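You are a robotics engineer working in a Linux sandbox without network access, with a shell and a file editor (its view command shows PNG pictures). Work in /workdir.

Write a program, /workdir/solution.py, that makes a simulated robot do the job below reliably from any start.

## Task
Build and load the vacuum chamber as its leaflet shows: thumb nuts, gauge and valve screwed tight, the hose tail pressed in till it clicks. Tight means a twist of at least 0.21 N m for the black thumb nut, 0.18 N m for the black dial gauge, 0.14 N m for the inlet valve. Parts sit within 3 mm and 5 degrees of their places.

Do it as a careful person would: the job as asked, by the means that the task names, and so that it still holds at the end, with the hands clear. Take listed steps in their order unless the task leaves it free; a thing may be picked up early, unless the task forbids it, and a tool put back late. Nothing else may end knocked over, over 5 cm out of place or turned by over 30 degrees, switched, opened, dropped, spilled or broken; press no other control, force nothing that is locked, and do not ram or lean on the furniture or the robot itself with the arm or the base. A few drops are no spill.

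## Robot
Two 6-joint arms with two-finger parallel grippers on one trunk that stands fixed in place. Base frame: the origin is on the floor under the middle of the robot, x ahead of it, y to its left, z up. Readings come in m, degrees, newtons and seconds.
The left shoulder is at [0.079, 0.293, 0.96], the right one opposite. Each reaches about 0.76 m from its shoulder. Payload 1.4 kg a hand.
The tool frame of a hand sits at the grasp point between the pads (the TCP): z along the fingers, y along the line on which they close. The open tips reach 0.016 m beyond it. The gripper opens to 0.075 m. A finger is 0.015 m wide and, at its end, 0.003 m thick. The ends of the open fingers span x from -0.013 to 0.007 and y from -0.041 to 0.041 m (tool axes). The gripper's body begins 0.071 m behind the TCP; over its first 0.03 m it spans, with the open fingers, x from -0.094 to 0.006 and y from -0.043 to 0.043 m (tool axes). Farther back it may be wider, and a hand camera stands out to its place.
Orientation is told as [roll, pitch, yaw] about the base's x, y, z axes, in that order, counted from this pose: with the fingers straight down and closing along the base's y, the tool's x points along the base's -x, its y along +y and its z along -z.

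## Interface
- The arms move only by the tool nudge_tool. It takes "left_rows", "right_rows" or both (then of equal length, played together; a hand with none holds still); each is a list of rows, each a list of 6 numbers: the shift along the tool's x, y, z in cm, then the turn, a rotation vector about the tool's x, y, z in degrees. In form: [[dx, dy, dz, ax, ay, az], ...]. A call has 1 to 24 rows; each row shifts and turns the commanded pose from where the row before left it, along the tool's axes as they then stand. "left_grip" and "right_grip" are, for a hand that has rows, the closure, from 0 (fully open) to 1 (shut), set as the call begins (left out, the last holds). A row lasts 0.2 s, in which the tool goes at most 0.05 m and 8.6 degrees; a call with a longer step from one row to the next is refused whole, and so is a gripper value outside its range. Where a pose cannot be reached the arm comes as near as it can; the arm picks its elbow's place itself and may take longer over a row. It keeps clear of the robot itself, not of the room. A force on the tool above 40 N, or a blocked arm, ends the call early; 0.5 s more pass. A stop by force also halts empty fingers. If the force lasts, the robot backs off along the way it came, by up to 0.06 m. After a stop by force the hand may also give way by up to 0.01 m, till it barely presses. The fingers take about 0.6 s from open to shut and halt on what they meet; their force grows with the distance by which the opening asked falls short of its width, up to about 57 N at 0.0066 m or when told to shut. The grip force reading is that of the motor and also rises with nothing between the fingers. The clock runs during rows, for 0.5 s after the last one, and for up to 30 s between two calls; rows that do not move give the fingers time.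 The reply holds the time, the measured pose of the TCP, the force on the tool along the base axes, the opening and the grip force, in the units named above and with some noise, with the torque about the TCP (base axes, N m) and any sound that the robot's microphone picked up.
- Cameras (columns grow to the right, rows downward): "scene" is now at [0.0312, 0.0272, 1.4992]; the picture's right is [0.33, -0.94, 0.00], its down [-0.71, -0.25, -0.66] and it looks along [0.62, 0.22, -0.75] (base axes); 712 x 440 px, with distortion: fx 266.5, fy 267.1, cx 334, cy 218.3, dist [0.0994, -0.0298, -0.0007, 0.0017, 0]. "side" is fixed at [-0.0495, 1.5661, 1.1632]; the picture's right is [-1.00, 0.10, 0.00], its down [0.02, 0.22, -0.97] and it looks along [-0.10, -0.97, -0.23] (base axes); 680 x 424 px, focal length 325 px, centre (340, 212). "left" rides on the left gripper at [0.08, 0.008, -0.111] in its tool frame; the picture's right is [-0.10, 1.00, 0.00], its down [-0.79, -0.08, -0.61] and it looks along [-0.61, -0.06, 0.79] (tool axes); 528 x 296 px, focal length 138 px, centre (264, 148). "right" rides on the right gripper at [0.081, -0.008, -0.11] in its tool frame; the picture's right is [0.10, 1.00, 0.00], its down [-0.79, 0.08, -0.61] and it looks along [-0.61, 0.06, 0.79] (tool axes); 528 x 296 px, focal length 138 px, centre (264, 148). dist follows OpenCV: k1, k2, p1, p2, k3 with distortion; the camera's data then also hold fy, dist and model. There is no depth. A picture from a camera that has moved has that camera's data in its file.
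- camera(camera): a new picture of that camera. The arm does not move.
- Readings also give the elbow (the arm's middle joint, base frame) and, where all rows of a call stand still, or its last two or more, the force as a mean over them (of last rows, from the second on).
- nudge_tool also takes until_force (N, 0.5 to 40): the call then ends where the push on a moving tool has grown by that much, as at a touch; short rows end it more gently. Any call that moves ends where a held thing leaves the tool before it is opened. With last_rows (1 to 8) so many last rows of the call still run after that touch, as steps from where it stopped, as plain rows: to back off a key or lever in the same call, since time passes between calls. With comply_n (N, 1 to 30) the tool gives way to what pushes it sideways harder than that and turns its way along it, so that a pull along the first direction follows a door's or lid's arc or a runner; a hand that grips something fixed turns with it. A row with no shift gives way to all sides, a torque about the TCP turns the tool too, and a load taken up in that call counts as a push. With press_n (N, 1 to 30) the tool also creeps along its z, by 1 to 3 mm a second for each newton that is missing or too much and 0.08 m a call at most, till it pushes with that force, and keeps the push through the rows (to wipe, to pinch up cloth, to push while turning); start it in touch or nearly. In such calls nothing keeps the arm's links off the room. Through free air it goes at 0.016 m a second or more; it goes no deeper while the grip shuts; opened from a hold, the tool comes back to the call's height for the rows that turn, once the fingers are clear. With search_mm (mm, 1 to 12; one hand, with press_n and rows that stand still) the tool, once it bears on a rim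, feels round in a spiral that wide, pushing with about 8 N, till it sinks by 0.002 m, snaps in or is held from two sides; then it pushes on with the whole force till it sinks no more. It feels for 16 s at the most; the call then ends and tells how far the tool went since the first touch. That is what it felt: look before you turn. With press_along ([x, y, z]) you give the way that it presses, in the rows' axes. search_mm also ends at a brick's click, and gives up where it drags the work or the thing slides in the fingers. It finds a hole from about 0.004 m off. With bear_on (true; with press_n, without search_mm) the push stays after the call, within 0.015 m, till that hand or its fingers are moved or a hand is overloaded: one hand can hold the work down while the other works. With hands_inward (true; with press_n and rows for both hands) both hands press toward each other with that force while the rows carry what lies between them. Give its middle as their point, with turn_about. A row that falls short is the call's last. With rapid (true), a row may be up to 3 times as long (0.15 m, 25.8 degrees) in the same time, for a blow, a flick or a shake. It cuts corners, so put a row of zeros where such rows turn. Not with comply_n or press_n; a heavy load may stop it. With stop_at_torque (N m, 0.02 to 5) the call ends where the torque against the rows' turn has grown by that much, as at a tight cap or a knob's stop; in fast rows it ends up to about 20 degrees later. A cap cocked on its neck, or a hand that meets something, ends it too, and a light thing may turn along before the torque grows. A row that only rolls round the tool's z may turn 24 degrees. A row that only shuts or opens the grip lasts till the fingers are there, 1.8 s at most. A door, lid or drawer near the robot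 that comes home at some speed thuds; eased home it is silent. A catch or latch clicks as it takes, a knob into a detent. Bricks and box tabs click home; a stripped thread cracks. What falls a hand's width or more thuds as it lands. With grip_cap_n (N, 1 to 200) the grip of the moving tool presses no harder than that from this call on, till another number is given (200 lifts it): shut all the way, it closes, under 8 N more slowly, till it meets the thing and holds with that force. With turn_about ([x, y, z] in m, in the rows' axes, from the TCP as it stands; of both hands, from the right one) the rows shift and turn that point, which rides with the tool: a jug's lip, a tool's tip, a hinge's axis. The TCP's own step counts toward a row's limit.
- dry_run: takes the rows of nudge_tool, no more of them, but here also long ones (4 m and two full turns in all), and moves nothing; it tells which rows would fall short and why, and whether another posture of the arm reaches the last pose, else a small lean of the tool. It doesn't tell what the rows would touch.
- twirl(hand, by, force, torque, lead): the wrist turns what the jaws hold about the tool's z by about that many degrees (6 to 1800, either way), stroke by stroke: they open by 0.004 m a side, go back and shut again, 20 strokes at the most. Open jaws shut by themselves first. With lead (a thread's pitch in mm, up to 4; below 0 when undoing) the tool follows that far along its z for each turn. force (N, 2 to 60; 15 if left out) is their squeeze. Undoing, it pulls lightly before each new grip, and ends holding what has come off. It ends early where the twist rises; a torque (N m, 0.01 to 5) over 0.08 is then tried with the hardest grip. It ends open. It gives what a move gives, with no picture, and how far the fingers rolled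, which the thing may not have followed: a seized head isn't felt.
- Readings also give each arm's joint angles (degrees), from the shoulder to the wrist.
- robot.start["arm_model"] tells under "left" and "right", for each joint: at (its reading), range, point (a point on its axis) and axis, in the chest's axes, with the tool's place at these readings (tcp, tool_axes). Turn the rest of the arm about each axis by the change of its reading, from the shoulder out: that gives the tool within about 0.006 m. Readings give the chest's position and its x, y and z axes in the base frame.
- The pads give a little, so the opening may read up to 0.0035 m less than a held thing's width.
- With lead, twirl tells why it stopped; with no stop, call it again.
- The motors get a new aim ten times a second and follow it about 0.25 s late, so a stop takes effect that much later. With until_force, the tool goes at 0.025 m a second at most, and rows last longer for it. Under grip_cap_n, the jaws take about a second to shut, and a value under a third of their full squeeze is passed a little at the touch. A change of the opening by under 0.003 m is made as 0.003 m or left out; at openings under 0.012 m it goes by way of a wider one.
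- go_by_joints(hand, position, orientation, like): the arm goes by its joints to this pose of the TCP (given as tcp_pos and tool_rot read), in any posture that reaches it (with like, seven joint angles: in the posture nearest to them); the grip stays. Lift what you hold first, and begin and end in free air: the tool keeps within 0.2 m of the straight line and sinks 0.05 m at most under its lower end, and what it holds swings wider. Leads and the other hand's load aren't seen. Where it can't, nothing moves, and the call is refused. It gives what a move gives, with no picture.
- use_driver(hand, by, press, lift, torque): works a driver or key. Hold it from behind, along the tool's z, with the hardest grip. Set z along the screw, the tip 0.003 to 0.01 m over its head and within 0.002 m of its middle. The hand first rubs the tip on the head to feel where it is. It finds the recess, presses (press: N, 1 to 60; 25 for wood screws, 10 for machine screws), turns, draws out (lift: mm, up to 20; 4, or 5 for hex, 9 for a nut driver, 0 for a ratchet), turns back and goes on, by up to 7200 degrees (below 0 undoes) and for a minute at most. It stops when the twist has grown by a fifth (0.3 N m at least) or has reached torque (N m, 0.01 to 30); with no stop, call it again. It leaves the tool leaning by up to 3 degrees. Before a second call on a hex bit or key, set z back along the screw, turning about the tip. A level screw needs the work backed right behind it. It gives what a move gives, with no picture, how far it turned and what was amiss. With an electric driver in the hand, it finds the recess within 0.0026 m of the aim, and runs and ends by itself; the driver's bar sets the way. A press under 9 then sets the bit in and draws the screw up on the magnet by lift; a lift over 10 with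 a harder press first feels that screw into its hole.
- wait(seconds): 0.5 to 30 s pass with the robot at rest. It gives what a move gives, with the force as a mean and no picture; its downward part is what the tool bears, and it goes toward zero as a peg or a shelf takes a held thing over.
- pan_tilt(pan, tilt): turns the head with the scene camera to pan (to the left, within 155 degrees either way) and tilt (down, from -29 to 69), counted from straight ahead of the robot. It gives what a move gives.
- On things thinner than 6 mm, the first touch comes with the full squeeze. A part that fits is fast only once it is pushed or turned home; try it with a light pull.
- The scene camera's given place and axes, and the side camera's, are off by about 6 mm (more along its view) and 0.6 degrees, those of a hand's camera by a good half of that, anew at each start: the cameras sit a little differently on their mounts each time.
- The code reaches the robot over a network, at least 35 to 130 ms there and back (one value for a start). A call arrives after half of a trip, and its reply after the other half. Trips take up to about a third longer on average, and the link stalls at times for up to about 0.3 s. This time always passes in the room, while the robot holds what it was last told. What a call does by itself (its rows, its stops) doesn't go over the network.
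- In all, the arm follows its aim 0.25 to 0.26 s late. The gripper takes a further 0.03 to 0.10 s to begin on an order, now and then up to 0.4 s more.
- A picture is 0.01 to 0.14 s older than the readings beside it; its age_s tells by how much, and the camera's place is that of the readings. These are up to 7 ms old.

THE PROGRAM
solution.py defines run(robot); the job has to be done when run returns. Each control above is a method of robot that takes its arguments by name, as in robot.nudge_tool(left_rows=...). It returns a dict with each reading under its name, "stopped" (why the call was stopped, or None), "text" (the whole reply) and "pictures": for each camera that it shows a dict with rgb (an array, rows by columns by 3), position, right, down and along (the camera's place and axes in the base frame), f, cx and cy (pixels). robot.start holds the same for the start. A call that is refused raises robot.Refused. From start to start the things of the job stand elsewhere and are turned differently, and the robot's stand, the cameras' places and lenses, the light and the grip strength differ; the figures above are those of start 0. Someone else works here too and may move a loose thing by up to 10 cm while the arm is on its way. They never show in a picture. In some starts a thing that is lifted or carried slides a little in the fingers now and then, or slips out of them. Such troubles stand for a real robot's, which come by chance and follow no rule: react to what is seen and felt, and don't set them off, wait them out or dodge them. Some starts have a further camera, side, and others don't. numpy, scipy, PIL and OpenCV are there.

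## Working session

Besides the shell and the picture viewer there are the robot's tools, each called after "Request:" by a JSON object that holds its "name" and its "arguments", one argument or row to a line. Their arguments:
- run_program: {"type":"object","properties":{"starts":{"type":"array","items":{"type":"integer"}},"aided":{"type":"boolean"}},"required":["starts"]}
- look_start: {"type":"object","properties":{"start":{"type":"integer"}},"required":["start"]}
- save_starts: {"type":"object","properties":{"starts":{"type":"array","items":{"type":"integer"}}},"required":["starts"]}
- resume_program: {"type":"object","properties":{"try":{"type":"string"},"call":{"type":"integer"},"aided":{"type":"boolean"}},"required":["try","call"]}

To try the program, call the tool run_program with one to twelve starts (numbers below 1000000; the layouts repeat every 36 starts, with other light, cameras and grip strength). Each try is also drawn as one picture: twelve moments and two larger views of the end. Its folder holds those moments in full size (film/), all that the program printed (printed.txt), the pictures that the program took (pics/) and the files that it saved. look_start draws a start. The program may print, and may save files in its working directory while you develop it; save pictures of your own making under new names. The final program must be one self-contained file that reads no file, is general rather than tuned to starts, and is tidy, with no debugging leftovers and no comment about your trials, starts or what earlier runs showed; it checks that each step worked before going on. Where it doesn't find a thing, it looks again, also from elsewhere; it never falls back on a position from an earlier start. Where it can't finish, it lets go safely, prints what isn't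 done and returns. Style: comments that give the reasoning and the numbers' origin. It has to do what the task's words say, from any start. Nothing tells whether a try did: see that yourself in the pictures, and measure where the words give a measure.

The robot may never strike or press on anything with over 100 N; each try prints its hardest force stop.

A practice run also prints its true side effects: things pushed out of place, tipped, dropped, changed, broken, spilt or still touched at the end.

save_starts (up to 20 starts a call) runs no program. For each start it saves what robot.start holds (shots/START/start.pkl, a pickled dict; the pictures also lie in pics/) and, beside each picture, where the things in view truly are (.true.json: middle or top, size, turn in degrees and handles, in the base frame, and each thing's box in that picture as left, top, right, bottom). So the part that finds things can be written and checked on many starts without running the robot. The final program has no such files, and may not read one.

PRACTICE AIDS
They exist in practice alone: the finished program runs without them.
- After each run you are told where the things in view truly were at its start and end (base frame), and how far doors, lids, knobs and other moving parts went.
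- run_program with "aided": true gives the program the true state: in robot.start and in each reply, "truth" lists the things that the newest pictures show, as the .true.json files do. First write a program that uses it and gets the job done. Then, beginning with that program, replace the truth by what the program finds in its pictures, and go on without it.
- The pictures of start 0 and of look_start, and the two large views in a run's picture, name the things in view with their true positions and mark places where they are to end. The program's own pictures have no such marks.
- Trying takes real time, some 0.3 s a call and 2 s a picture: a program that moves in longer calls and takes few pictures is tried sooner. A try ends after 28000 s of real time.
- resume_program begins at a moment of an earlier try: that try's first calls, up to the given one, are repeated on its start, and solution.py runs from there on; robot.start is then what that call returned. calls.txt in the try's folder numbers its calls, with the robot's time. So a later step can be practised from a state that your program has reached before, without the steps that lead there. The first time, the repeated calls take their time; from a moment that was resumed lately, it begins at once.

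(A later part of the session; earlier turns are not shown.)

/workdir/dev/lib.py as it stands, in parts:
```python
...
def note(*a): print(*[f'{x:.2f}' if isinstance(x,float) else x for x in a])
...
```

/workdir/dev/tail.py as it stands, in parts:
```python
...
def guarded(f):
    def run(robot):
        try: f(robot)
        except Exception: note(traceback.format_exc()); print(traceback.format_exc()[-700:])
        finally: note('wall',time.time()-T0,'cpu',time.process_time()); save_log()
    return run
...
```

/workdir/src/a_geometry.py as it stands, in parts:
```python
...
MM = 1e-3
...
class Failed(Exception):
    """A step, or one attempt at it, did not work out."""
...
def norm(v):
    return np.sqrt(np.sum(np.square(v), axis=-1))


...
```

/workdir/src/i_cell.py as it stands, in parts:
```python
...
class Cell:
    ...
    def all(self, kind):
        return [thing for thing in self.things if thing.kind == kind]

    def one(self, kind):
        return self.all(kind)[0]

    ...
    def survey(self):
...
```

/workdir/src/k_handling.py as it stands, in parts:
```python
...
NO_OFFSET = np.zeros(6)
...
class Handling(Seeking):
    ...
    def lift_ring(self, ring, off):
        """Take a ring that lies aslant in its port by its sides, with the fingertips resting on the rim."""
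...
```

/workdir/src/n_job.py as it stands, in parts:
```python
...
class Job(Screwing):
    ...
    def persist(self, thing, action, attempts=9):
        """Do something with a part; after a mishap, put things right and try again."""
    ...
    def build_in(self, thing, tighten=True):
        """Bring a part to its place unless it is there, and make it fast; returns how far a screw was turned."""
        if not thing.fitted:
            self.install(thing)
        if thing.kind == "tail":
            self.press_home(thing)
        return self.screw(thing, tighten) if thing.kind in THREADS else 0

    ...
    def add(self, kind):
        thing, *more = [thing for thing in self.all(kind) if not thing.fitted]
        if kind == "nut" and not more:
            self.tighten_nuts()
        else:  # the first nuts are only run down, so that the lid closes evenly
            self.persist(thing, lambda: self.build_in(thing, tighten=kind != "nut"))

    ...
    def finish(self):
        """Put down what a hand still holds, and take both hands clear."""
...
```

```bash
cd /workdir && cat src/n_job.py && cat dev/full.py && cat build.py
```

```text
# ---------------------------------------------------------------------------
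# The job, in the leaflet's order.
# ---------------------------------------------------------------------------

ORDER = (["black gasket", "cradle"] + ["blank"] * 3 + ["sinker", "tube", "red gasket", "lid"] + ["washer"] * 3
         + ["nut"] * 3 + ["ring"] * 2 + ["valve", "gauge", "tail"])
TROUBLES = Failed, ValueError, IndexError  # the last two: a reckoning that has no answer, as for an empty picture
TAIL_CATCH = 2.5 * MM  # over its seat, the hose tail stands on its catch


class Job(Screwing):
    def seat_for(self, kind):
        """The next seat for a part of this kind, on what has been built so far."""
        base, done = self.one("base"), sum(thing.fitted for thing in self.all(kind))
        if kind == "blank":  # the far pocket first: the hand then has no blank to reach over
            cradle = self.one("cradle")
            taken = [blank.T[:3, 3] for blank in self.all(kind) if blank.fitted]
            pockets = {x: apply(cradle.T, x * MM * EX) for x in POCKETS}
            x = max((x for x, at in pockets.items() if all(norm(at - other) > 12 * MM for other in taken)),
                    key=lambda x: reach_to(self.arms[1], pockets[x]))
            away = sum((unit((pockets[x] - at) * [1, 1, 0]) for at in taken if norm(pockets[x] - at) < 36 * MM), 0 * EX)
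            return Seat(cradle, (x, 0, 4), entry=16, rise=105, play=0.55, lever=10, aside=5.5 * away)
        if kind in ("washer", "nut"):
            rod = Thing("rod", base.T @ pose(at=np.r_[RODS[2 - done], ROD_TOP] * MM))
            down, drop = (23, 4.5) if kind == "washer" else (21, 9.5)
            return Seat(rod, (0, 0, -down), entry=down, rise=45, play=0.45, drop=drop)
        if kind in ("ring", *PORTS):
            port = Thing("port", self.one("lid").T @ pose(at=np.r_[PORTS.get(kind) or [*PORTS.values()][done], 16] * MM))
            if kind == "ring":
                return Seat(port, (0, 0, -RECESS), entry=3.3, rise=30, play=1, drop=3.3)
            return Seat(port, (0, 0, 2.7 if kind == "valve" else 2.1), entry=11, rise=35, play=0.5, drop=5)
        if kind == "tube":
            return Seat(base, (0, 0, 16.8), entry=9.5, rise=155, play=2.2, passes=self.one("sinker"))
        if kind == "red gasket":
            return Seat(self.one("tube"), (0, 0, 104), entry=6, rise=50, play=1)
        if kind == "tail":
            return Seat(self.one("valve"), (0, 0, VALVE_TOP), entry=12, rise=35, play=0.5, drop=4.5)
        return {"black gasket": Seat(base, (0, 0, FLOOR), entry=13.6, rise=160, play=2, drop=15.5),
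                "cradle": Seat(base, (0, 0, FLOOR), entry=8, rise=40, play=1, lever=35),
                "sinker": Seat(base, (0, 0, 90.8), entry=6, rise=30, play=1, lever=30),
                "lid": Seat(base, (0, 0, 131), entry=29, rise=45, play=0.5, lever=74)}[kind]

    # ----- mishaps

    def persist(self, thing, action, attempts=9):
        """Do something with a part; after a mishap, put things right and try again."""
        mishap = None
        for attempt in range(attempts):
            try:
                if mishap:
                    self.recover(thing, mishap, attempt)
                return action()
            except TROUBLES as failure:
                note("FAILED", failure if isinstance(failure, Failed) else "BUG " + traceback.format_exc())  #dev
                checkpoint(self, "failed " + thing.kind)  #dev
                print(f"Trouble with the {thing.kind}: {failure}.")
                mishap = failure
        raise mishap

    def withdraw(self, arm):
        """Open a hand that has lost its part, and lift the hand clear of the work."""
        arm.realign()
        arm.rest()
        if arm.held and not arm.holds:
            thing, T, arm.held = arm.held, arm.part, None
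            fell_back = norm((T - thing.taken_from[0])[:2, 3]) < 12 * MM
            thing.T, thing.on_tray = thing.taken_from if fell_back else (T, False)
        if not arm.held and arm.closure == 1:
            arm.grip(arm.opening + 10 * MM)
        middles, radii = arm_balls(arm, arm.q, arm.opening)
        over = norm((middles - self.one("base").T[:3, 3])[:, :2]) < BASE_RADIUS
        lack = np.max(TABLE + np.where(over, ROD_TOP + 20, 50) * MM - middles[:, 2] + radii)
        if lack > 0 or Space(arm, self.standing()).clearance(arm.q, arm.opening) < 10 * MM:
            arm.rise(max(lack, LIFT))

    def recover(self, thing, mishap, attempt):
        for arm in self.arms:
            self.withdraw(arm)
        arm = self.holder(thing)
        if isinstance(mishap, Missing):
            if arm and mishap.thing.fitted:  # that may have to be built in anew
                self.lay_by(arm)
            self.locate(mishap.thing)
        elif not arm and (attempt % 2 == 0 or not thing.fitted):
            self.locate(thing)
        elif arm and arm.grasp.rough and attempt % 2 == 0:  # it may not lie in the fingers as it seemed to
            self.lay_by(arm)
            self.locate(thing)
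        elif arm and thing.kind not in STEMMED and attempt % (4 if thing.size[2] < 4 * MM else 2) == 0:
            self.lay_by(arm)  # for a new grip; a thin part is hard to take up again

    def holder(self, thing):
        return next((arm for arm in self.arms if arm.held is thing), None)

    # ----- the steps

    def loading_cost(self, site):
        """How tight it would be between the rods, for the cradle and the blanks, with the base at a site."""
        trial, cost = copy.copy(self), 0
        trial.things = [Thing("base", pose(self.one("base").T[:3, :3], site))]
        for kind in ORDER[1:5]:
            seat = trial.seat_for(kind)
            part, arm = Thing(kind, seat.place), self.nearer_arm(self.one(kind))
            cost += min(best_plan([arm], part, [trial.in_seat(part, seat)]).cost, 8)
            trial.things.append(part)
            part.fitted = True
        return cost / 2

    def bring_base_near(self):
        base = self.one("base")
        sites = [(cost + self.loading_cost(site) + 20 * self.homeless(site), site)
                 for cost, site in itertools.islice(self.sites(), 12)]
        sites = sorted(sites, key=lambda site: site[0])[:5]
        site = min(sites, key=lambda site: site[0] + np.clip(self.drag_plan(site[1]).cost, 15, 75) / 12)[1]
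        note("SITE", site)  #dev
        for _ in range(3):
            self.clear_way(site)
            if norm(site - base.T[:3, 3]) > 15 * MM:
                self.drag_base(site)
        self.measure_base()

    def fetch(self, thing, seat):
        """Take a part with a grip that also suits its seat; where there is none, set it aside first."""
        for moves in range(6):
            plan = best_plan(self.arms, thing, [self.on_table(thing), self.in_seat(thing, seat)])
            # The cradle's thin wall is a poor hold, and a toppled part that stands well is better righted first.
            poor = plan.arm and thing.kind in ("cradle", "sinker", "nut") and (plan.grip.rough or plan.grip.width < 5 * MM)
            if plan.arm and (not poor or moves > 3):
                note("PLAN", thing.kind, plan.arm.side, plan.cost, plan.grip.lean / DEG, plan.grip.width * 1000)  #dev
                self.take(plan, thing)
                checkpoint(self, "took " + thing.kind)  #dev
                return plan.arm
            self.set_aside(thing, onward=[self.in_seat(thing, seat)])
        raise Failed(f"no way to bring the {thing.kind} to its place")

    def install(self, thing):
        seat = self.seat_for(thing.kind)
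        if seat.passes and not seat.passes.fitted:
            self.add(seat.passes.kind)
        thing.slack = THREADS[thing.kind].way if thing.kind in THREADS else TAIL_CATCH * (thing.kind == "tail")
        thing.home = nearest_turn(lifted(seat.place, thing.slack), thing.T, thing.symmetry if seat.lever else 0)
        arm, off, views = self.holder(thing), (thing.T - thing.home)[:3, 3], []
        askew = norm(turn_vector(thing.T @ inverse(thing.home))) * thing.size.max()
        if not arm and (norm(off) < 8 * MM if thing.kind == "ring" else norm(off) < 2.5 * MM and askew < 5 * MM):
            thing.T = thing.home  # it has slipped from the fingers into its place; a ring perhaps not quite
            seen = thing.kind != "ring" or self.centre_ring(thing, off[:2] + 1.5 * MM * unit(off[:2]))
        else:
            arm = arm or self.fetch(thing, seat)
            self.carry(arm, seat)
            self.set_in(arm, seat)
            seen, views = self.leave_in(arm, seat)
        thing.fitted = True
        if not seen:
            self.locate(thing)
        checkpoint(self, "done " + thing.kind)  #dev
        if not thing.fitted:
            raise Failed(f"the {thing.kind} has not stayed in its place")
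        self.mind_tube(views)

    def leave_in(self, arm, seat):
        """Let go of the part in its seat; returns whether it is seen to stay there, and the pictures taken."""
        thing = arm.held
        self.link.heard()
        self.let_go(arm, seat.facing(lifted(seat.place, thing.slack), arm), max(seat.rise - seat.drop, 0.03), SEAT_ROOM)
        if thing.kind == "ring":
            return self.centre_ring(thing, self.sight_ring(thing, arm)[1]), []
        thing.fitted, fell = True, self.link.heard("thud")
        views = [self.look(hand) for hand in seat.eyes]
        for view in views:
            with contextlib.suppress(Missing):
                self.anchored(view, self.one("base"))
        # A washer hardly shows against the lid; that it slid down its rod has to do.
        return thing.kind == "washer" or (not fell and self.sits(thing, views)), views

    def mind_tube(self, views):
        """The tube stands as high as the hands travel, so it is sought at once if it is seen to be gone."""
        tube = self.one("tube")
        fits = (self.fit([view], tube, (5, 5, 3, 0.3, 0.3, 0.1), reaches=(3, 2, 1.5)) for view in views)
        if not tube.fitted and max((fit.match for fit in fits if fit.seen > 0.6), default=1) < 0.16:
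            self.locate(tube)

    def build_in(self, thing, tighten=True):
        """Bring a part to its place unless it is there, and make it fast; returns how far a screw was turned."""
        if not thing.fitted:
            self.install(thing)
        if thing.kind == "tail":
            self.press_home(thing)
        return self.screw(thing, tighten) if thing.kind in THREADS else 0

    def tighten_nuts(self):
        """Put the last nut on and go round, till each has held its twist since any was turned."""
        nuts, firm = sorted(self.all("nut"), key=lambda nut: nut.fitted), 0
        for nut in itertools.islice(itertools.cycle(nuts), 9):
            firm = 1 if self.persist(nut, lambda: self.build_in(nut)) > 45 * DEG else firm + 1
            if firm == len(nuts):
                return

    def add(self, kind):
        thing, *more = [thing for thing in self.all(kind) if not thing.fitted]
        if kind == "nut" and not more:
            self.tighten_nuts()
        else:  # the first nuts are only run down, so that the lid closes evenly
            self.persist(thing, lambda: self.build_in(thing, tighten=kind != "nut"))

    def steps(self):
        """What is to do, as (its name, the call that does it)."""
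        return [("finding the parts", self.survey), ("base", lambda: self.persist(self.one("base"), self.bring_base_near))
                ] + [(kind, lambda kind=kind: self.add(kind)) for kind in ORDER]

    def finish(self):
        """Put down what a hand still holds, and take both hands clear."""
        for arm in self.arms:
            try:
                if self.all("base"):
                    self.withdraw(arm)
                if arm.held:
                    self.lay_by(arm)
                self.park(arm)
            except TROUBLES as failure:
                print(f"The {arm.side} hand is not clear: {failure}.")


def run(robot):
    job = Job(robot)
    steps = job.steps()
    try:
        while steps:
            steps[0][1]()
            steps.pop(0)
        print("The chamber is built and loaded.")
    except TROUBLES as failure:
        print(f"Stopped: {failure}. Not done: {', '.join(name for name, _ in steps)}.")
    job.finish()
_run=run; _recover=Job.recover; MISHAPS=[0]
def _rec(self,*a,**k):
    MISHAPS[0]+=1
    if MISHAPS[0]>12 or self.link.readings.get('clock',0)>3600: self.finish(); raise RuntimeError('dev limit')
    return _recover(self,*a,**k)
Job.recover=_rec
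def _t(robot):
    _run(robot); LOG.append(dict(name='camera',n=CALLS[0]+1,args=dict(camera='scene'),reply=_slim(robot.camera(camera='scene')),wall=time.time()-T0))
run=guarded(_t)
"""python build.py [final | dev] [extra.py] [--state file.pkl]"""
import sys, glob, re, base64, zlib
args=sys.argv[1:]; final='final' in args
text=''.join(open(f).read() for f in sorted(glob.glob('/workdir/src/*.py')))
if final:
    text=''.join(l for l in text.splitlines(True) if not l.rstrip().endswith('#dev'))
else:
    text+='\n'+open('/workdir/dev/tail.py').read()
    if '--state' in args:
        text+='\nSTATE=%r\n'%base64.b64encode(zlib.compress(open(args[args.index('--state')+1],'rb').read()))
    for a in args:
        if a.endswith('.py'): text+='\n'+open(a).read()
compile(text,'solution.py','exec'); open('/workdir/solution.py','w').write(text); print(len(text.splitlines()),'lines')
```

```bash
cd /workdir && grep -n "def ring_plan" -B3 -A95 src/*.py | cut -d- -f3- | head -170; cat dev/tail.py | head -80
```

```text
        note("  RING", (fit.T - T)[:3, 3] * 1000, fit.match, (T - ring.T)[:3, 3] * 1000, collar.match)  #dev
        return inverse(correction) @ T, (fit.T - T)[:2, 3] * (1 if fit.match > 0.45 else np.nan)

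src/k_handling.py:389:    def ring_plan(self, ring, line, lift, tip, side_room):
        """Fingers that close nearly along a level line, as round a ring that lay `lift` mm over its place."""
        poses = [flat(*lifted(ring.T, lift * MM)[:3, 3], np.arctan2(line[1], line[0]) + yaw * DEG)
                 for yaw in (0, -20, 20, 160, 180, 200)]
        grips = [Grip((0, 0), 0, lean, 20, tip, tip + 2) for lean in LEANS]
        return best_plan(self.arms, ring, [(poses, LIFT, side_room, self.standing([ring]))], grips)

    def lift_ring(self, ring, off):
        """Take a ring that lies aslant in its port by its sides, with the fingertips resting on the rim."""
        def find():
            T, now = self.sight_ring(ring, plan.arm)
            return shifted(T, np.r_[off if np.isnan(now).any() else now, 0])

        plan = self.ring_plan(ring, (-off[1], off[0]), RECESS, 0.9, 1.5 * MM)
        if plan.arm:
            note("  LIFT", plan.arm.side, plan.cost, plan.grip.lean / DEG)  #dev
            self.take(plan, ring, 1.5 * MM, find)

    def centre_ring(self, ring, off):
        """A screw would wedge a ring that has caught on the rim of its recess into the hole. So the fingers
        close round the recess, to the ring's width, and push it in. Tells whether the ring is seen in its port."""
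        for tip in (1, 0.3, 1.7, 0.6):  # mm over the rim; the hand's height is known no better than these differ
            if not norm(off) > 1.4 * MM:  # in the recess it measures up to 1.1 mm
                break
            side_room = max(5 * MM, norm(off) + 2 * MM)
            plan = self.ring_plan(ring, off, 0, RECESS + tip, side_room)
            if plan.arm:
                note("  PUSH", plan.arm.side, plan.cost, plan.grip.lean / DEG)  #dev
                self.reach_for(plan, ring, side_room, lambda: self.sight_ring(ring, plan.arm)[0])
                plan.arm.grip(20 * MM)
                plan.arm.grip(28 * MM)
                plan.arm.rise(LIFT)
                off = self.sight_ring(ring, plan.arm)[1]
        if norm(off) > 2.2 * MM:  # that far off, its low side dips into the hole and can't be pushed
            self.lift_ring(ring, off)
            raise Failed("the ring has caught on the rim of its recess")
        return not np.isnan(off).any()
import pickle, time, traceback, base64, zlib, io
np.set_printoptions(precision=2,suppress=True,linewidth=200)
LOG=[]; NOTES=[]; STATE=None; CALLS=[0]; T0=time.time()
def _slim(r):
    r={k:v for k,v in r.items() if k not in('arm_model',) and not (k=='text' and len(LOG)==0)}
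    if r.get('pictures'): r['pictures']={c:{k:v for k,v in p.items() if k!='rgb'} for c,p in r['pictures'].items()}
    return r
def _call(self,name,**arguments):
    if not LOG: LOG.append(dict(name='start',n=CALLS[0],args={},reply=_slim(self.robot.start)))
    try: reply=getattr(self.robot,name)(**arguments)
    except self.robot.Refused as refusal:
        CALLS[0]+=1; note('REFUSED',name,str(refusal)[:200]); raise Failed(f"{name} was refused: {refusal}") from None
    CALLS[0]+=1; LOG.append(dict(name=name,n=CALLS[0],args=arguments,reply=_slim(reply),wall=time.time()-T0))
    extra=[l for l in reply.get('text','').split('\n') if l and not l.startswith(('stops so far','clock','left_','right_','chest','head','left joints','right joints'))]
    if extra and name!='camera': note('   ~',' | '.join(extra)[:400])
    self.readings.update(reply); self.sounds+=str(reply.get('heard') or ''); return reply
Link.call=_call
def note(*a):
    NOTES.append(f'{CALLS[0]:4d} '+' '.join(f'{x:.2f}' if isinstance(x,float) else str(x) for x in a))
    with open('notes.txt','a') as f: f.write(NOTES[-1]+'\n')
def save_log(): pickle.dump(LOG,open('log.pkl','wb')); pickle.dump(SNAPS,open('snaps.pkl','wb'))
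def guarded(f):
    def run(robot):
        try: f(robot)
        except Exception: note(traceback.format_exc()); print(traceback.format_exc()[-700:])
        finally: note('wall',time.time()-T0,'cpu',time.process_time()); save_log()
    return run
ARM_DEFAULTS={"flex":FLEX.copy(),"grasp":None,"corrections":{},"astray":False,"left_over":np.eye(4),"trail":TRAIL.copy(),"slides":np.zeros(6)}
def dump(cell):
    d={k:v for k,v in cell.__dict__.items() if k not in('link','arms','things','survey_views','first_views','all_fits') and isinstance(v,(int,float,str,list,dict,tuple,np.ndarray,type(None)))}
    ix=lambda t: None if t is None else cell.things.index(t)
    return dict(cell=d,n=CALLS[0],readings=_slim(cell.link.readings),things=[{k:v for k,v in t.__dict__.items() if k not in('solids','body','corners','bounds','symmetry','middle','size')} for t in cell.things],
        arms=[{**{k:v for k,v in a.__dict__.items() if k not in('link','chain','as_read','held','grasp')},'root':a.chain.root,'tilt':a.chain.tilt,'held':ix(a.held),'grasp':getattr(a,'grasp',None) and a.grasp.__dict__} for a in cell.arms])
def checkpoint(cell,label=''):
    pickle.dump(dump(cell),open(f'state_{CALLS[0]}.pkl','wb')); note('CHECKPOINT',label,'wall',round(time.time()-T0),'clock',cell.link.readings.get('clock'))
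SNAPS=[]
def snapshot(cell,seat,eyes):
    d=copy.deepcopy({k:v for k,v in dump(cell).items() if k!='readings'}); d['readings']={}
    d['seat']={**{k:copy.deepcopy(v) for k,v in seat.__dict__.items() if k not in('target','eyes','passes')},'kind':seat.target.kind,'T':seat.target.T.copy(),'eyes':[a.side for a in eyes]}; SNAPS.append(d)
def undump(cls,robot,d):
    cell=cls.__new__(cls); cell.__dict__.update(d['cell']); cell.link=Link(robot); cell.link.readings={**d['readings'],**cell.link.readings}; CALLS[0]=d['n']; cell.things=[]; cell.arms=[]; cell.random=np.random.default_rng(0)
    for t in d['things']: cell.things.append(Thing(t['kind'],t['T'])); cell.things[-1].__dict__.update(t)
    for a in d['arms']:
        a=dict(a); arm=Arm.__new__(Arm); arm.link=cell.link; arm.chain=Chain(a['side']); arm.as_read=Chain(a['side']); arm.chain.root=a.pop('root'); arm.chain.tilt=a.pop('tilt',np.eye(3)); arm.__dict__.update(copy.deepcopy(ARM_DEFAULTS)); arm.__dict__.update(a)
        if 'friction' in a: arm.kick=np.full((6,2),.3*DEG); arm.astray=True
        arm.held=None if a['held'] is None else cell.things[a['held']]
        if a['grasp']: arm.grasp=Grip.__new__(Grip); arm.grasp.__dict__.update(a['grasp'])
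        cell.arms.append(arm)
    cell.first_views=[]
    for f in d.get('first',[]):
        v=View.__new__(View); v.__dict__.update(f,arm=None,shares={},hues={},hands=[],rgb=cv2.imdecode(f['rgb'],1),free=cv2.imdecode(f['free'],0)); v.balance(v.gains); cell.first_views.append(v)
    return cell
def restore(cls,robot):
    return undump(cls,robot,pickle.loads(zlib.decompress(base64.b64decode(STATE)))) if STATE else None
def fmt(T): return f'{np.round(T[:3,3]*1000,1)} yaw {yaw_of(T)/DEG:.1f} tilt {tilt_of(T)/DEG:.1f}'
```

```bash
cd /workdir && sed -n 1,388p src/k_handling.py
```

```text
# ---------------------------------------------------------------------------
# Handling: taking a part, bringing it over its place under both hands' cameras, setting it in.
# ---------------------------------------------------------------------------

SQUEEZE = {"ring": 8, "washer": 40, "cradle": 20, "black gasket": 20, "red gasket": 20, "nut": 40,
           "sinker": 35, "gauge": 35, "valve": 35, "tube": 45}  # N; the rest take the full grip
FULL_SQUEEZE = 200
LIFT, HOVER = 26 * MM, 13 * MM
APPROACH = {"base": 40 * MM, "tube": 42 * MM}  # the fingers' way down, where it is longer than LIFT
NO_OFFSET = np.zeros(6)


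def nearest_turn(T, like, symmetry):
    """T turned about its own axis, as its symmetry allows, to lie as near as it can to `like`."""
    angle = yaw_of(inverse(T) @ like)
    return T @ flat(yaw=angle - (wrapped(angle, 2 * np.pi / symmetry) if symmetry else 0))


def approach(thing, T):
    """How far the fingers come straight down round a part that lies at T."""
    return max(LIFT, np.ptp(thing.corners @ T[2, :3]) / 2 + 15 * MM) if toppled(T) else APPROACH.get(thing.kind, LIFT)


def pushing(*forces):
    return [np.r_[force, 0, 0, 0] for force in forces]


class Seat:
    """Where a part goes: `at` in the target's axes. Heights over that, in mm: `entry`, where it first meets
    what guides it; `rise`, from where it comes straight down; `drop`, where it is let go. It has `play` to
    each side, and its yaw matters as much as it moves a point at `lever`. It comes from `aside` of a neighbour,
    and on its way down it `passes` closely round a part."""

    def __init__(self, target, at, entry, rise, play, lever=0, drop=0, aside=0 * EX, passes=None):
        self.target, self.expected, self.at = target, target.T, pose(at=np.array(at) * MM)
        self.entry, self.rise, self.play, self.lever, self.drop = np.array([entry, rise, play, lever, drop]) * MM
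        self.aside, self.passes, self.eyes = aside * MM, passes, []  # the last: the hands whose cameras see it

    @property
    def place(self):
        return self.target.T @ self.at

    def facing(self, T, arm):
        """T turned as near to the held part as the seat allows."""
        return nearest_turn(T, arm.part, arm.held.symmetry if self.lever else 0)


class Handling(Seeking):
    # ----- taking

    def on_table(self, thing, T=None):
        """The end of a plan at which a part lies now, or would lie at T."""
        there = thing if T is None else Thing(thing.kind, T)
        poses = [there.T] if toppled(there.T) else thing.alike(there.T)
        return poses, approach(thing, there.T), SIDE_ROOM, self.standing([thing]) + [there]

    def find_again(self, thing, arm, doubt=8 * MM, seen=None):
        """Look at a part from nearby; returns its pose as this arm reads it, which was `seen` last time."""
        view, correction = self.look(arm), np.eye(4)
        if thing.on_tray or thing.fitted:  # a small part's own outline tells its distance poorly
            correction, seen = self.anchored(view, self.one("tray" if thing.on_tray else "base")), None
        T = thing.T if seen is None else seen
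        fit = self.sight(view, thing, T, doubt, *((0.1, 0.2) if thing.on_tray else (1.2, 5)))
        note("  sight", thing.kind, (fit.T[:3, 3] - thing.T[:3, 3]) * 1000, yaw_of(fit.T @ inverse(thing.T)) / DEG, fit.match, fit.seen)  #dev
        if fit.seen > 0.2:  # else it is hidden from here, and the grip will tell
            # A part that was moved a little still matches by up to 0.5.
            least = 0.35 if thing.sought or thing.on_tray or thing.fitted else 0.55
            if fit.match < least * (1 if thing.kind == "lid" else thing.plainness):  # the lid shows well on wood
                raise Missing(thing)
            self.set_pose(thing, fit.T)
            T = fit.T
        T = inverse(correction) @ T
        return turned(pose(thing.T[:3, :3], T[:3, 3]), yaw_of(T @ inverse(thing.T)) * EZ)

    def reach_for(self, plan, thing, side_room=SIDE_ROOM, find=None):
        """Bring the open fingers round a part; returns the grip's pose in the tool's axes."""
        arm, held_at = plan.arm, inverse(thing.T) @ plan.poses[0] @ plan.grip.T
        way = upright_ways(arm, thing.T @ held_at, approach(thing, thing.T))
        self.make_room(arm, way)
        arm.set_opening(plan.grip.span + 2 * side_room)
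        try:
            self.arrive(arm, way[-1])
        except Failed:
            thing.missed.append((arm.side, (thing.T @ held_at)[:3, :3]))
            raise
        T = find() if find else self.find_again(thing, arm, (25 if thing.kind in PAINT else 10) * MM)
        arm.move(arm.hover(T @ held_at, 10 * MM, aside=3.5 * MM), 0.01)
        goal = (find() if find else self.find_again(thing, arm, seen=T)) @ held_at
        arm.trim(goal, side_room / 10, 25 * MM * (thing.kind == "blank"))  # its pocket keeps a blank from turning
        if 0 < plan.grip.tip < 1 * MM:  # a thin part on a bare top: the fingertips have to rest on that
            arm.swing_to(goal[2, 3] + 3 * MM)
            arm.dip(goal[2, 3] - 5 * MM)
            goal[2, 3] = arm.tool[2, 3] + plan.grip.tip
        else:
            arm.swing_to(goal[2, 3])
        note("  at grasp", (arm.tool[:3, 3] - goal[:3, 3]) * 1000, turn_vector(arm.tool @ inverse(goal)) / DEG)  #dev
        if norm(arm.tool[:3, 3] - goal[:3, 3]) > 6 * MM:
            thing.missed.append((arm.side, goal[:3, :3]))
            raise Failed(f"the fingers do not get round the {thing.kind}")
        return inverse(arm.tool) @ goal

    def close_on(self, arm, thing, grip):
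        arm.grip(0, grip_cap_n=SQUEEZE.get(thing.kind, FULL_SQUEEZE))
        note("  opening", arm.opening * 1000, arm.reading("finger_force"))  #dev
        # The pads give by up to 3.5 mm; a curved wall reads 2 mm thicker than it is.
        if not max(grip.width - 4 * MM, 1 * MM) < arm.opening < grip.width + 4 * MM:
            thing.missed.append((arm.side, arm.tool[:3, :3]))
            raise Failed(f"the fingers closed to {arm.opening / MM:.1f} mm on the {thing.kind}")

    def take(self, plan, thing, side_room=SIDE_ROOM, find=None):
        arm, grip, miss = plan.arm, plan.grip, self.reach_for(plan, thing, side_room, find)
        self.close_on(arm, thing, grip)
        if thing.on_tray:  # a strained hand would jam the part in its pocket
            arm.rest()
        # The closing fingers centre the part between them, and square it.
        in_hand = shifted(turned(miss, np.cross(miss[:3, 1], EY)), -miss[1, 3] * EY) @ inverse(grip.T)
        arm.held, arm.in_hand, arm.as_taken, arm.grasp = thing, in_hand, in_hand, grip
        thing.taken_from, thing.missed, start = (thing.T, thing.on_tray), [], arm.tool
        thing.on_tray = thing.fitted = thing.sought = False
        arm.rise(LIFT)
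        if (arm.tool - start)[2, 3] < LIFT / 3:
            T, thing.on_tray = thing.taken_from
            self.let_go(arm, T, LIFT, SIDE_ROOM)
            raise Failed(f"the {thing.kind} does not come up")
        self.check_hold(arm, [self.look(arm)], 0.03)

    def check_hold(self, arm, views, margin, correction=np.eye(4)):
        """See how the part sits in the fingers; a change has to match better by `margin`.

        Between the pads a part can only slide, and swing about the line of grip.
        """
        thing, tool = arm.held, correction @ arm.tool
        if not arm.holds:
            raise Failed(f"the {thing.kind} has left the fingers")
        line, scale = tool[:3, 1], np.repeat([MM, DEG], 3)
        level = unit(np.cross(line, EZ))
        pads = pose(np.column_stack([level, line, np.cross(level, line)]), apply(tool, 10 * MM * EZ))
        own = inverse(tool @ arm.as_taken) @ pads
        to_part = np.kron(np.eye(2), own[:3, :3])
        to_part[:3, 3:] = np.cross(own[:3, 3], own[:3, :3].T).T
        spread = np.diag([2, 1.5, 2, 3, 5, 3] if arm.grasp.rough else [2, 0.5, 2, 0.5, 1.5, 0.7])
        sight = unit(apply(inverse(pads), views[0].T[:3, 3]) * [1, 0, 1])
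        if len(views) == 1 and thing.kind in ("washer", "ring", "nut"):  # a small outline tells little of its distance
            spread[:3, :3] -= 1.7 * np.outer(sight, sight)
        steps = np.vstack([spread[::2, ::2]] + [(*far * sight[::2], 0) for far in (3, 6) if len(views) > 1])
        spread = to_part * scale @ spread

        def best(slips, prior=None):
            starts = [pads @ nudged(scale * [x, 0, z, 0, swing, 0]) @ inverse(pads) @ tool @ arm.in_hand
                      for x, z, swing in slips]
            return max((self.fit(views, thing, spread @ spread.T, start if prior is None else prior,
                                 (3, 2, 1.5, 1.5), start) for start in starts), key=lambda fit: fit.odds)

        fit = best([(0, 0, 0), *steps, *-steps], tool @ arm.as_taken)
        if fit.match < (0.8 if thing.kind == "blank" else 0.45):  # its long edges still match if it slides along them
            far = best([*itertools.product([0], (0, -5, -10), range(-24, 25, 8)), (0, -15, 0), (0, -20, 0)])
            if far.match > fit.match + 0.11:
                fit, arm.as_taken = far, inverse(tool) @ far.T
                note("    SLID")  #dev
        kept = self.fit(views, thing, [0.01] * 6, tool @ arm.in_hand, (1.5,))
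        change = inverse(pads) @ fit.T @ inverse(tool @ arm.in_hand) @ pads  #dev
        note("    held", change[:3, 3] * 1000, turn_vector(change) / DEG, fit.match, kept.match, fit.seen, arm.opening * 1000)  #dev
        if max(fit.match, kept.match) < 0.2 * thing.plainness and fit.seen > 0.4:
            raise Failed(f"the {thing.kind} is not seen in the fingers")
        margin = 0.3 if thing.kind in ("washer", "tube") else margin  # what lies behind easily passes for their edges
        if fit.match > max(kept.match + margin, 0.3 * thing.plainness):
            arm.in_hand = inverse(tool) @ fit.T

    # ----- lining up

    def in_seat(self, thing, seat):
        """The end of a plan at which a part is let go in its seat."""
        poses = thing.alike(lifted(seat.place, seat.drop), any_turn=not seat.lever)
        return poses, seat.rise - seat.drop, SEAT_ROOM, self.standing([thing])

    def carry(self, arm, seat):
        """Bring the held part over its seat, turned as suits the way it now sits in the fingers."""
        thing, actual = arm.held, copy.copy(arm.grasp)
        actual.T, actual.cost = inverse(arm.in_hand), -20
        plan = best_plan([arm], thing, [self.in_seat(thing, seat)], [actual, arm.grasp])
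        if not plan.arm:
            raise Failed(f"the {thing.kind} can't be set in with this grip")
        mouth = lifted(plan.poses[0], seat.entry - seat.drop)
        way = upright_ways(arm, mouth @ plan.grip.T, seat.rise - seat.entry)
        tops = arm.chain.solve(np.array([shifted(arm.chain.tool(way[-1]), k * seat.aside) for k in (0, 1, 2)]))
        roomy = arm.room(tops) > DEG
        roomy[roomy] = Space(arm, self.standing()).clearance(tops[roomy], arm.opening) > 4 * MM
        self.make_room(arm, way)
        self.go(arm, tops[max(np.flatnonzero(roomy), default=0)], 0.02)
        foot = apply(mouth, thing.corners[::max(len(thing.corners) // 12, 1)] * [1, 1, 0.3])
        other, camera = self.other(arm), arm.chain.tool(way[0]) @ arm.mount
        by_feel = seat.target.kind == "rod"
        seat.eyes = [arm, other] if not by_feel and self.watch(other, foot, camera, way) else [arm]
        self.come_over(arm, seat, self.sight_seat(arm, seat, [arm]))
        checkpoint(self, "over " + thing.kind)  #dev

    def pass_over(self, arm, gate):
        """Lower the tube through a pose where it clears the sinker's corners by only 7 mm."""
        arm.move(arm.hover(gate, 10 * MM))
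        arm.trim(gate, 1.2 * MM)
        arm.swing_to(gate[2, 3] - 3 * MM)
        note("    gate", (arm.part - gate)[:3, 3] * 1000)  #dev
        arm.move(lifted(gate, -25 * MM) @ inverse(arm.in_hand), 0.005)

    def come_over(self, arm, seat, goal):
        """Go to hover over a pose of the held part, by stages: a part that lands on something presses only lightly."""
        if seat.passes and arm.part[2, 3] > seat.passes.T[2, 3] + 15 * MM:
            self.pass_over(arm, lifted(goal, seat.passes.T[2, 3] + 12 * MM - goal[2, 3]))
        start, end = arm.tool, shifted(arm.hover(goal, HOVER), seat.aside)
        heights = [start[2, 3] - 40 * MM] * bool(seat.aside.any() and start[2, 3] - end[2, 3] > 50 * MM)
        for height in heights + [end[2, 3]]:
            arm.move(shifted(end, (start - end)[:3, 3] * (height - end[2, 3]) / max(start[2, 3] - end[2, 3], MM)), 0.006)
            if arm.tool[2, 3] > height + 12 * MM:
                raise Failed(f"the {arm.held.kind} meets something on its way down")

    def sight_seat(self, arm, seat, eyes):
        """See how the held part and its seat lie; returns the seat's mouth as the arm reads it."""
        snapshot(self, seat, eyes)  #dev
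        views, target, base = [self.look(hand) for hand in eyes], seat.target, self.one("base")
        correction = [self.anchored(view, base) for view in views][0]
        if target is not base:
            others = self.hiding(target, *[t for t in (base, self.one("lid")) if target.kind in ("rod", "port")])
            spread = np.array([1, 1, 0.5, 0.3, 0.3, 1]) * len(views) / 2
            fit = Fit(views, target.solids, seat.expected, spread, others, (2.5, 2, 1.5, 1.5))
            note("    target", (fit.T[:3, 3] - seat.expected[:3, 3]) * 1000, fit.match, fit.seen)  #dev
            target.T = fit.T if fit.match > 0.3 and fit.seen > 0.6 else target.T
        if seat.passes and len(views) > 1 and not (seat.passes.sought or self.sits(seat.passes, views)):
            raise Missing(seat.passes)
        # Against the steel lid a single picture is faint: it has to speak clearly for a change.
        self.check_hold(arm, views, 0.15 if len(views) == 1 else 0, correction)
        return seat.facing(inverse(correction) @ lifted(seat.place, seat.entry), arm)

    def line_up(self, arm, seat, offset=NO_OFFSET, within=0.3 * MM):
        """Bring the held part to a few millimetres over its seat's mouth, shifted and turned by `offset`."""
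        for _ in range(7):
            mouth = self.sight_seat(arm, seat, seat.eyes)
            goal = shifted(turned(mouth, offset[3:]), offset[:3])
            miss, above = arm.landing_miss(goal), arm.part[2, 3] - goal[2, 3]
            askew = tilt_of(inverse(goal) @ arm.landing(goal))
            note("    miss", miss[:2] * 1000, miss[2] / DEG, "askew", askew / DEG, "above", above * 1000)  #dev
            wide = min(norm(miss[:2]), norm(miss[:2] + seat.aside[:2])) > 6 * MM
            if wide or abs(miss[2]) > 3 * DEG or askew > 2.5 * DEG or not 0.5 * MM < above < 2 * HOVER:
                self.come_over(arm, seat, goal)
            elif above < 8 * MM and norm(miss * [1, 1, seat.lever]) < 3 * MM:
                arm.trim(goal, max(within, seat.play / 3), seat.lever)
                return mouth
            # The wrist lifts the part as it steps outward, and lowers it as it steps inward.
            if arm.landing_miss(goal)[:2] @ unit(goal[:2, 3] - arm.chain.root[:2]) > 2 * MM:
                arm.swing_to(goal[2, 3] + 5 * MM)
            arm.trim(goal, 0.8 * MM, seat.lever)
            arm.swing_to(goal[2, 3] + 5 * MM)
        raise Failed(f"the {arm.held.kind} does not come to rest over its seat")

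    # ----- setting in and letting go

    def peck_in(self, arm, seat, pecks=9):
        """Sink the part into the mouth, and return that. While it lands on the rim, try where the hole most likely is.

        The hole is sought among guesses (x, y, z, yaw). The cameras place it to about 0.5 mm, now and then to 1.2;
        a single camera is less sure along its line of sight, and there the rim's height tells how far off it was.
        """
        depth, scale, count = min(7 * MM, seat.entry - seat.drop), np.array([1, 1, seat.lever]), 900
        sight = unit(arm.part[:3, 3] - (arm.tool @ arm.mount)[:3, 3]) * (2.0 if len(seat.eyes) == 1 else 0.5)
        guesses = (self.random.normal(size=(count, 4)) * self.random.choice([0.5, 0.5, 1.2], (count, 1))
                   + np.outer(self.random.normal(size=count), np.r_[sight, 0])) * MM / arm.held.plainness
        holes, rims, offset = guesses[:, [0, 1, 3]] * [1, 1, 0.6 * (seat.lever > 0)], [], NO_OFFSET
        odds, near = np.ones(count), np.exp(-cdist(holes, holes, "sqeuclidean") / (2 * seat.play ** 2))
        for peck in range(pecks):
            mouth = self.line_up(arm, seat, offset)
            at, rim = -arm.landing_miss(mouth) * scale, np.median(rims) if rims else 0.3 * MM
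            deep = min(rim, 0.3 * MM) + (0.6 - 0.025 * peck) * depth  # the mouth may be higher than it looks
            for beyond in (5 * MM, depth + 2 * MM, depth + 6 * MM):
                arm.dip(mouth[2, 3] - beyond)
                under = mouth[2, 3] - arm.part[2, 3]
                if under > deep or -(0.8 if rims else 2) * MM < under - rim < 1 * MM:
                    break
            note("    under", under * 1000, "at", at * 1000, (arm.part - mouth)[:2, 3] * 1000)  #dev
            if under > deep:
                return mouth
            rims.append(under)
            odds *= 1 - 0.8 * np.exp(-(norm(holes - at) / seat.play) ** 4)
            # The wrist and the pads give by about 0.3 mm under a peck.
            level = np.exp(-0.5 * ((np.median(rims[:3]) - 0.3 * MM + guesses[:, 2]) / (0.6 * MM)) ** 2) + 0.01
            x, y, yaw = holes[np.argmax(near @ (odds * level))] / np.maximum(scale, 1e-6)
            offset = np.array([x, y, 0, 0, 0, yaw])
            arm.swing_to(mouth[2, 3] - min(under, 0) + 4.5 * MM)
        return None

    def hook_on(self, arm, seat, back):
        """Thread a washer or a nut on its rod, from `back` mm short of it, and return the seat's mouth.

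        Tipped, it lets the edge of the rod's end reach into its hole even if it is 2 mm off. Drawing the hole's
        wall against the rod then centres it, and there it is levelled.
        """
        space = Space(arm, self.standing())

        def ease(tip):  # drawn away from the robot, it slides more readily
            q = arm.chain.solve(turned(lifted(arm.part, -HOVER), tip) @ inverse(arm.in_hand))
            return min(arm.room(q) / DEG, 8) - 2 * np.nan_to_num(space.crowding(q, arm.opening)) - 5 * tip @ arm.tool[:3, 1]

        tip = max((way * 17 * DEG * unit(arm.tool[:3, 1] * [1, 1, 0]) for way in (1, -1)), key=ease)
        ahead = unit(np.cross(EZ, tip))  # the side that is raised
        arm.move(shifted(turned(arm.part, tip), -back * MM * ahead) @ inverse(arm.in_hand), 0.015)
        mouth = self.line_up(arm, seat, np.r_[-back * MM * ahead, tip], 0.7 * MM)
        arm.dip(mouth[2, 3] - 4 * MM)
        if arm.part[2, 3] > mouth[2, 3] + 1.5 * MM:
            arm.dip(mouth[2, 3] - 5 * MM)
        def tell(label):  #dev
            d = (arm.part - mouth)[:3, 3] * 1000  #dev
            note("    hook", label, np.array([d @ ahead, d @ unit(tip), d[2]]), "tip", tip @ arm.tool[:3, 1] / DEG, arm.reading("contact_force"))  #dev
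        tell("touch")  #dev
        touch, point, force = arm.part[:3, 3], arm.in_hand[:3, 3], -2 * EZ
        if abs(touch[2] - mouth[2, 3]) > 3.3 * MM:  # whatever it rests on, that is not the rod's end
            return None
        for pull in (2.5, 4, 6):
            last, force = force, pull * ahead - 2 * EZ
            arm.move(shifted(arm.tool, 3 * MM * ahead - MM * EZ), 0.001, push=pushing(last, force), at=point)
            tell(f"swept{pull}")  #dev
            gone = arm.part[:3, 3] - touch
            if gone @ ahead > 11 * MM:
                return None
            if gone[2] < -2.5 * MM:
                break
        level = pose(mouth[:3, :3], arm.part[:3, 3] - 3 * MM * EZ)
        arm.move(level @ inverse(arm.in_hand), 0.012, push=pushing(force, 2.5 * (ahead - EZ), -2 * EZ), at=point)
        tell("level")  #dev
        level = arm.part[:3, 3]
        if touch[2] - level[2] < 3.5 * MM:
            return None
        arm.move(shifted(arm.tool, -3 * MM * ahead), push=pushing(-2 * EZ, -2 * ahead), at=point)
        tell("tug")  #dev
        return mouth if (level - arm.part[:3, 3]) @ ahead < 7 * MM else None  # beside the rod it comes away

    def lower(self, arm, seat, mouth, attempt):
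        """Go on down from the mouth, harder while the part sticks; tells whether it got there.

        A stem that is only half in would topple out, so it has to be felt at its stop. The arm gives 0.25 mm
        a newton, and each further attempt allows for a millimetre by which the mouth may have been misjudged.
        """
        goal, point = lifted(mouth, seat.drop - seat.entry), arm.in_hand[:3, 3]
        for force in (1 if seat.drop else 2, 3, 5):
            arm.move(goal @ inverse(arm.in_hand), 0.003, push=pushing(0 * EZ, -force * EZ), at=point)
            short = arm.part[:3, 3] - goal[:3, 3]
            note("    down", short * 1000, turn_vector(arm.part @ inverse(goal)) / DEG)  #dev
            if short[2] < (0.25 * (1 - force) + attempt if arm.held.kind in STEMMED else 2.5) * MM:
                return norm(short[:2]) < seat.play + 4.5 * MM
        return False

    def set_in(self, arm, seat):
        if seat.drop >= seat.entry:  # the fingers can't follow it in, but it has play enough to fall into place
            mouth = self.line_up(arm, seat)
            return arm.swing_to(mouth[2, 3])
        over, hooks = arm.tool, (4, 7.5, 1, 5.5) * (seat.target.kind == "rod")
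        for attempt in range(3 if arm.held.kind in STEMMED else len(hooks) + 1):
            mouth = self.hook_on(arm, seat, hooks[attempt]) if attempt < len(hooks) else self.peck_in(arm, seat)
            if mouth is not None and self.lower(arm, seat, mouth, attempt):
                return None
            arm.rise(over[2, 3] - arm.tool[2, 3])
            arm.move(over)
        raise Failed(f"the {arm.held.kind} does not go into its seat")

    def let_go(self, arm, T, rise, side_room):
        arm.held.T, arm.held = T, None
        arm.rest()  # what the part stands on takes over its weight
        arm.grip(arm.grasp.width + 2 * side_room)
        arm.rise(rise)

    def sits(self, thing, views):
        """Whether a part that was built in is seen in its place."""
        starts = [shifted(thing.T, 2 * MM * way) for way in (0 * EZ, EZ, EX, -EX, EY, -EY)]
        fit = max((self.fit(views, thing, (1, 1, 1.5, 1.5, 1.5, 3), reaches=(3, 2, 1.5, 1.5), start=start)
                   for start in starts), key=lambda fit: fit.match)
        note("  SITS", thing.kind, (fit.T - thing.T)[:3, 3] * 1000, turn_vector(fit.T @ inverse(thing.T)) / DEG, fit.match, fit.seen)  #dev
        return fit.match > 0.45 * thing.plainness and norm((fit.T - thing.T)[:3, 3]) < 4.5 * MM

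    def sight_ring(self, ring, arm):
        """A ring's place in its port as this arm reads it, and how far beside that it lies: NaN if it isn't there."""
        view, port = self.look(arm), lifted(ring.T, RECESS * MM)
        correction = self.anchored(view, self.one("base"))
        collar = Fit([view], SHAPES["collar"][0], port, (2, 2, 2, 0.3, 0.3, 0.1), reaches=(3, 2, 1.5, 1.5))
        T = shifted(ring.T, (collar.T - port)[:3, 3] * (collar.match > 0.4))
        fit = max((self.fit([view], ring, (3, 3, 0.7, 5, 5, 0.1), lifted(T, MM), (2, 1.5, 1.5), shifted(T, start))
                   for start in grid([-2, 0, 2], [-2, 0, 2], 1) * MM), key=lambda fit: fit.odds)
        note("  RING", (fit.T - T)[:3, 3] * 1000, fit.match, (T - ring.T)[:3, 3] * 1000, collar.match)  #dev
        return inverse(correction) @ T, (fit.T - T)[:2, 3] * (1 if fit.match > 0.45 else np.nan)
```

```bash
cd /workdir && grep -n "def anchored" -A40 src/i_cell.py | cut -d- -f2- 
```

```text
134:    def anchored(self, view, main):
        """Correct a view's pose so that it shows the base or the tray as known; returns the correction.

        In their places they match by 0.5 to 0.95.
        """
        parts = [t for t in self.things if (t.on_tray if main.kind == "tray" else t.fitted and t.kind == "lid")]
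        solids, others, fits = joined(main, parts), self.hiding(main, *parts), []
        start = inverse(view.arm.corrections.get(main.kind, np.eye(4))) @ main.T
        spread = (3, 3, 3, 0.5, 0.5, 0.5) if main.kind == "base" else (5, 5, 2, 0.4, 0.4, 1.5)
        for reaches in ((5, 4, 3, 2, 1.5, 1.5), (3, 2, 1.5, 1.5)):
            fits.append(Fit([view], solids, main.T, spread, others, reaches, start))
            start = pose(main.T[:3, :3], fits[0].T[:3, 3])  # the shiny rods can hold a fit at a wrong turn
        outline = Outline(view, solids, main.T, others)
        if max(fit.match for fit in fits) < 0.5 and len(outline.at) > 5:  # far out, an arm may be a centimetre off
            right, down = outline.best_shift(12)[0] / view.f
            start = view.T @ pose(turn((-down, right, 0))) @ inverse(view.T) @ main.T
            far = Fit([view], solids, main.T, spread, others, (3, 2, 1.5, 1.5), start)
            fits += [far] * all(far.match > fit.match + 0.15 for fit in fits)
        fit = max(fits, key=lambda fit: fit.match)
        correction = view.arm.corrections[main.kind] = main.T @ inverse(fit.T) if fit.match > 0.4 else np.eye(4)
        note("    anchor", view.arm.side, (fit.T[:3, 3] - main.T[:3, 3]) * 1000, turn_vector(fit.T @ inverse(main.T)) / DEG, fit.match, fit.seen)  #dev
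        if fit.match < (0.3 if main.kind == "base" else 0.43) - 0.1 * main.sought and fit.seen > 0.3:
            raise Missing(main)
        view.T = correction @ view.T
        return correction

    def watch(self, arm, points, camera, postures=None, steep=False, sought=None):
        """Put a hand's camera where it sees these points well, across the line of sight of another camera,
        and clear of the other arm in its postures. Tells whether it got there."""
        worker, middle, count = self.other(arm), points.mean(0), 6000
        around_z, up, far, aside, lean, roll = self.random.uniform(
            [-180 * DEG, 10 * DEG, 0.10, -60 * DEG, 20 * DEG, -25 * DEG],
            [180 * DEG, 50 * DEG, 0.32, 60 * DEG, 85 * DEG, 25 * DEG], (count, 6)).T
        up, lean = up + steep * 30 * DEG, lean - steep * 20 * DEG
        poses = np.tile(np.eye(4), (count, 1, 1))
        poses[:, :3, :3] = about(2, around_z + np.pi + aside) @ about(1, -lean) @ about(2, roll) @ FINGERS_DOWN
        poses[:, :3, 3] = (middle + far[:, None] * (about(2, around_z) @ about(1, -up))[..., 0]
                           - poses[:, :3, :3] @ arm.mount[:3, 3])
        q = np.vstack([arm.q, arm.chain.solve(poses)])
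        stay = np.arange(len(q)) == 0
        able = arm.room(q) > 3 * DEG
```

```bash
cd /workdir && cat > dev/tring.py <<'E'
_anch=Job.anchored; _line=Job.line_up; OFFS=[(3.5,0),None,(0,-3.5)]; DONE=set()
def _a(self,view,main): return _anch(self,view,self.one("lid") if main.kind=="base" and getattr(self,'ringing',0) else main)
Job.anchored=_a
def _l(self,arm,seat,offset=NO_OFFSET,within=0.3*MM):
    if id(arm.held) not in DONE:
        DONE.add(id(arm.held)); a=self.random.uniform(0,6.28); offset=np.r_[np.cos(a),np.sin(a),0,0,0,0]*3.6*MM; note('OFFSET',offset*1000)
    return _line(self,arm,seat,offset,within)
Job.line_up=_l
_centre=Job.centre_ring; FORCED=[0]
def _c(self,ring,off):
    if norm(off)>2.2*MM and not FORCED[0]:
        FORCED[0]=1; self.lift_ring(ring,off); raise Failed("forced lift")
    return _centre(self,ring,off)
Job.centre_ring=_c
def _t(robot):
    job=Job(robot); job.survey(); job.ringing=1
    try:
        for k in range(2):
            FORCED[0]=0
            thing=[t for t in job.all("ring") if not t.fitted][0]
            job.persist(thing,lambda: job.build_in(thing),attempts=4)
        print('rings in')
    finally: job.finish()
run=guarded(_t)
E
python build.py dev/tring.py
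```

```text
3440 lines
```

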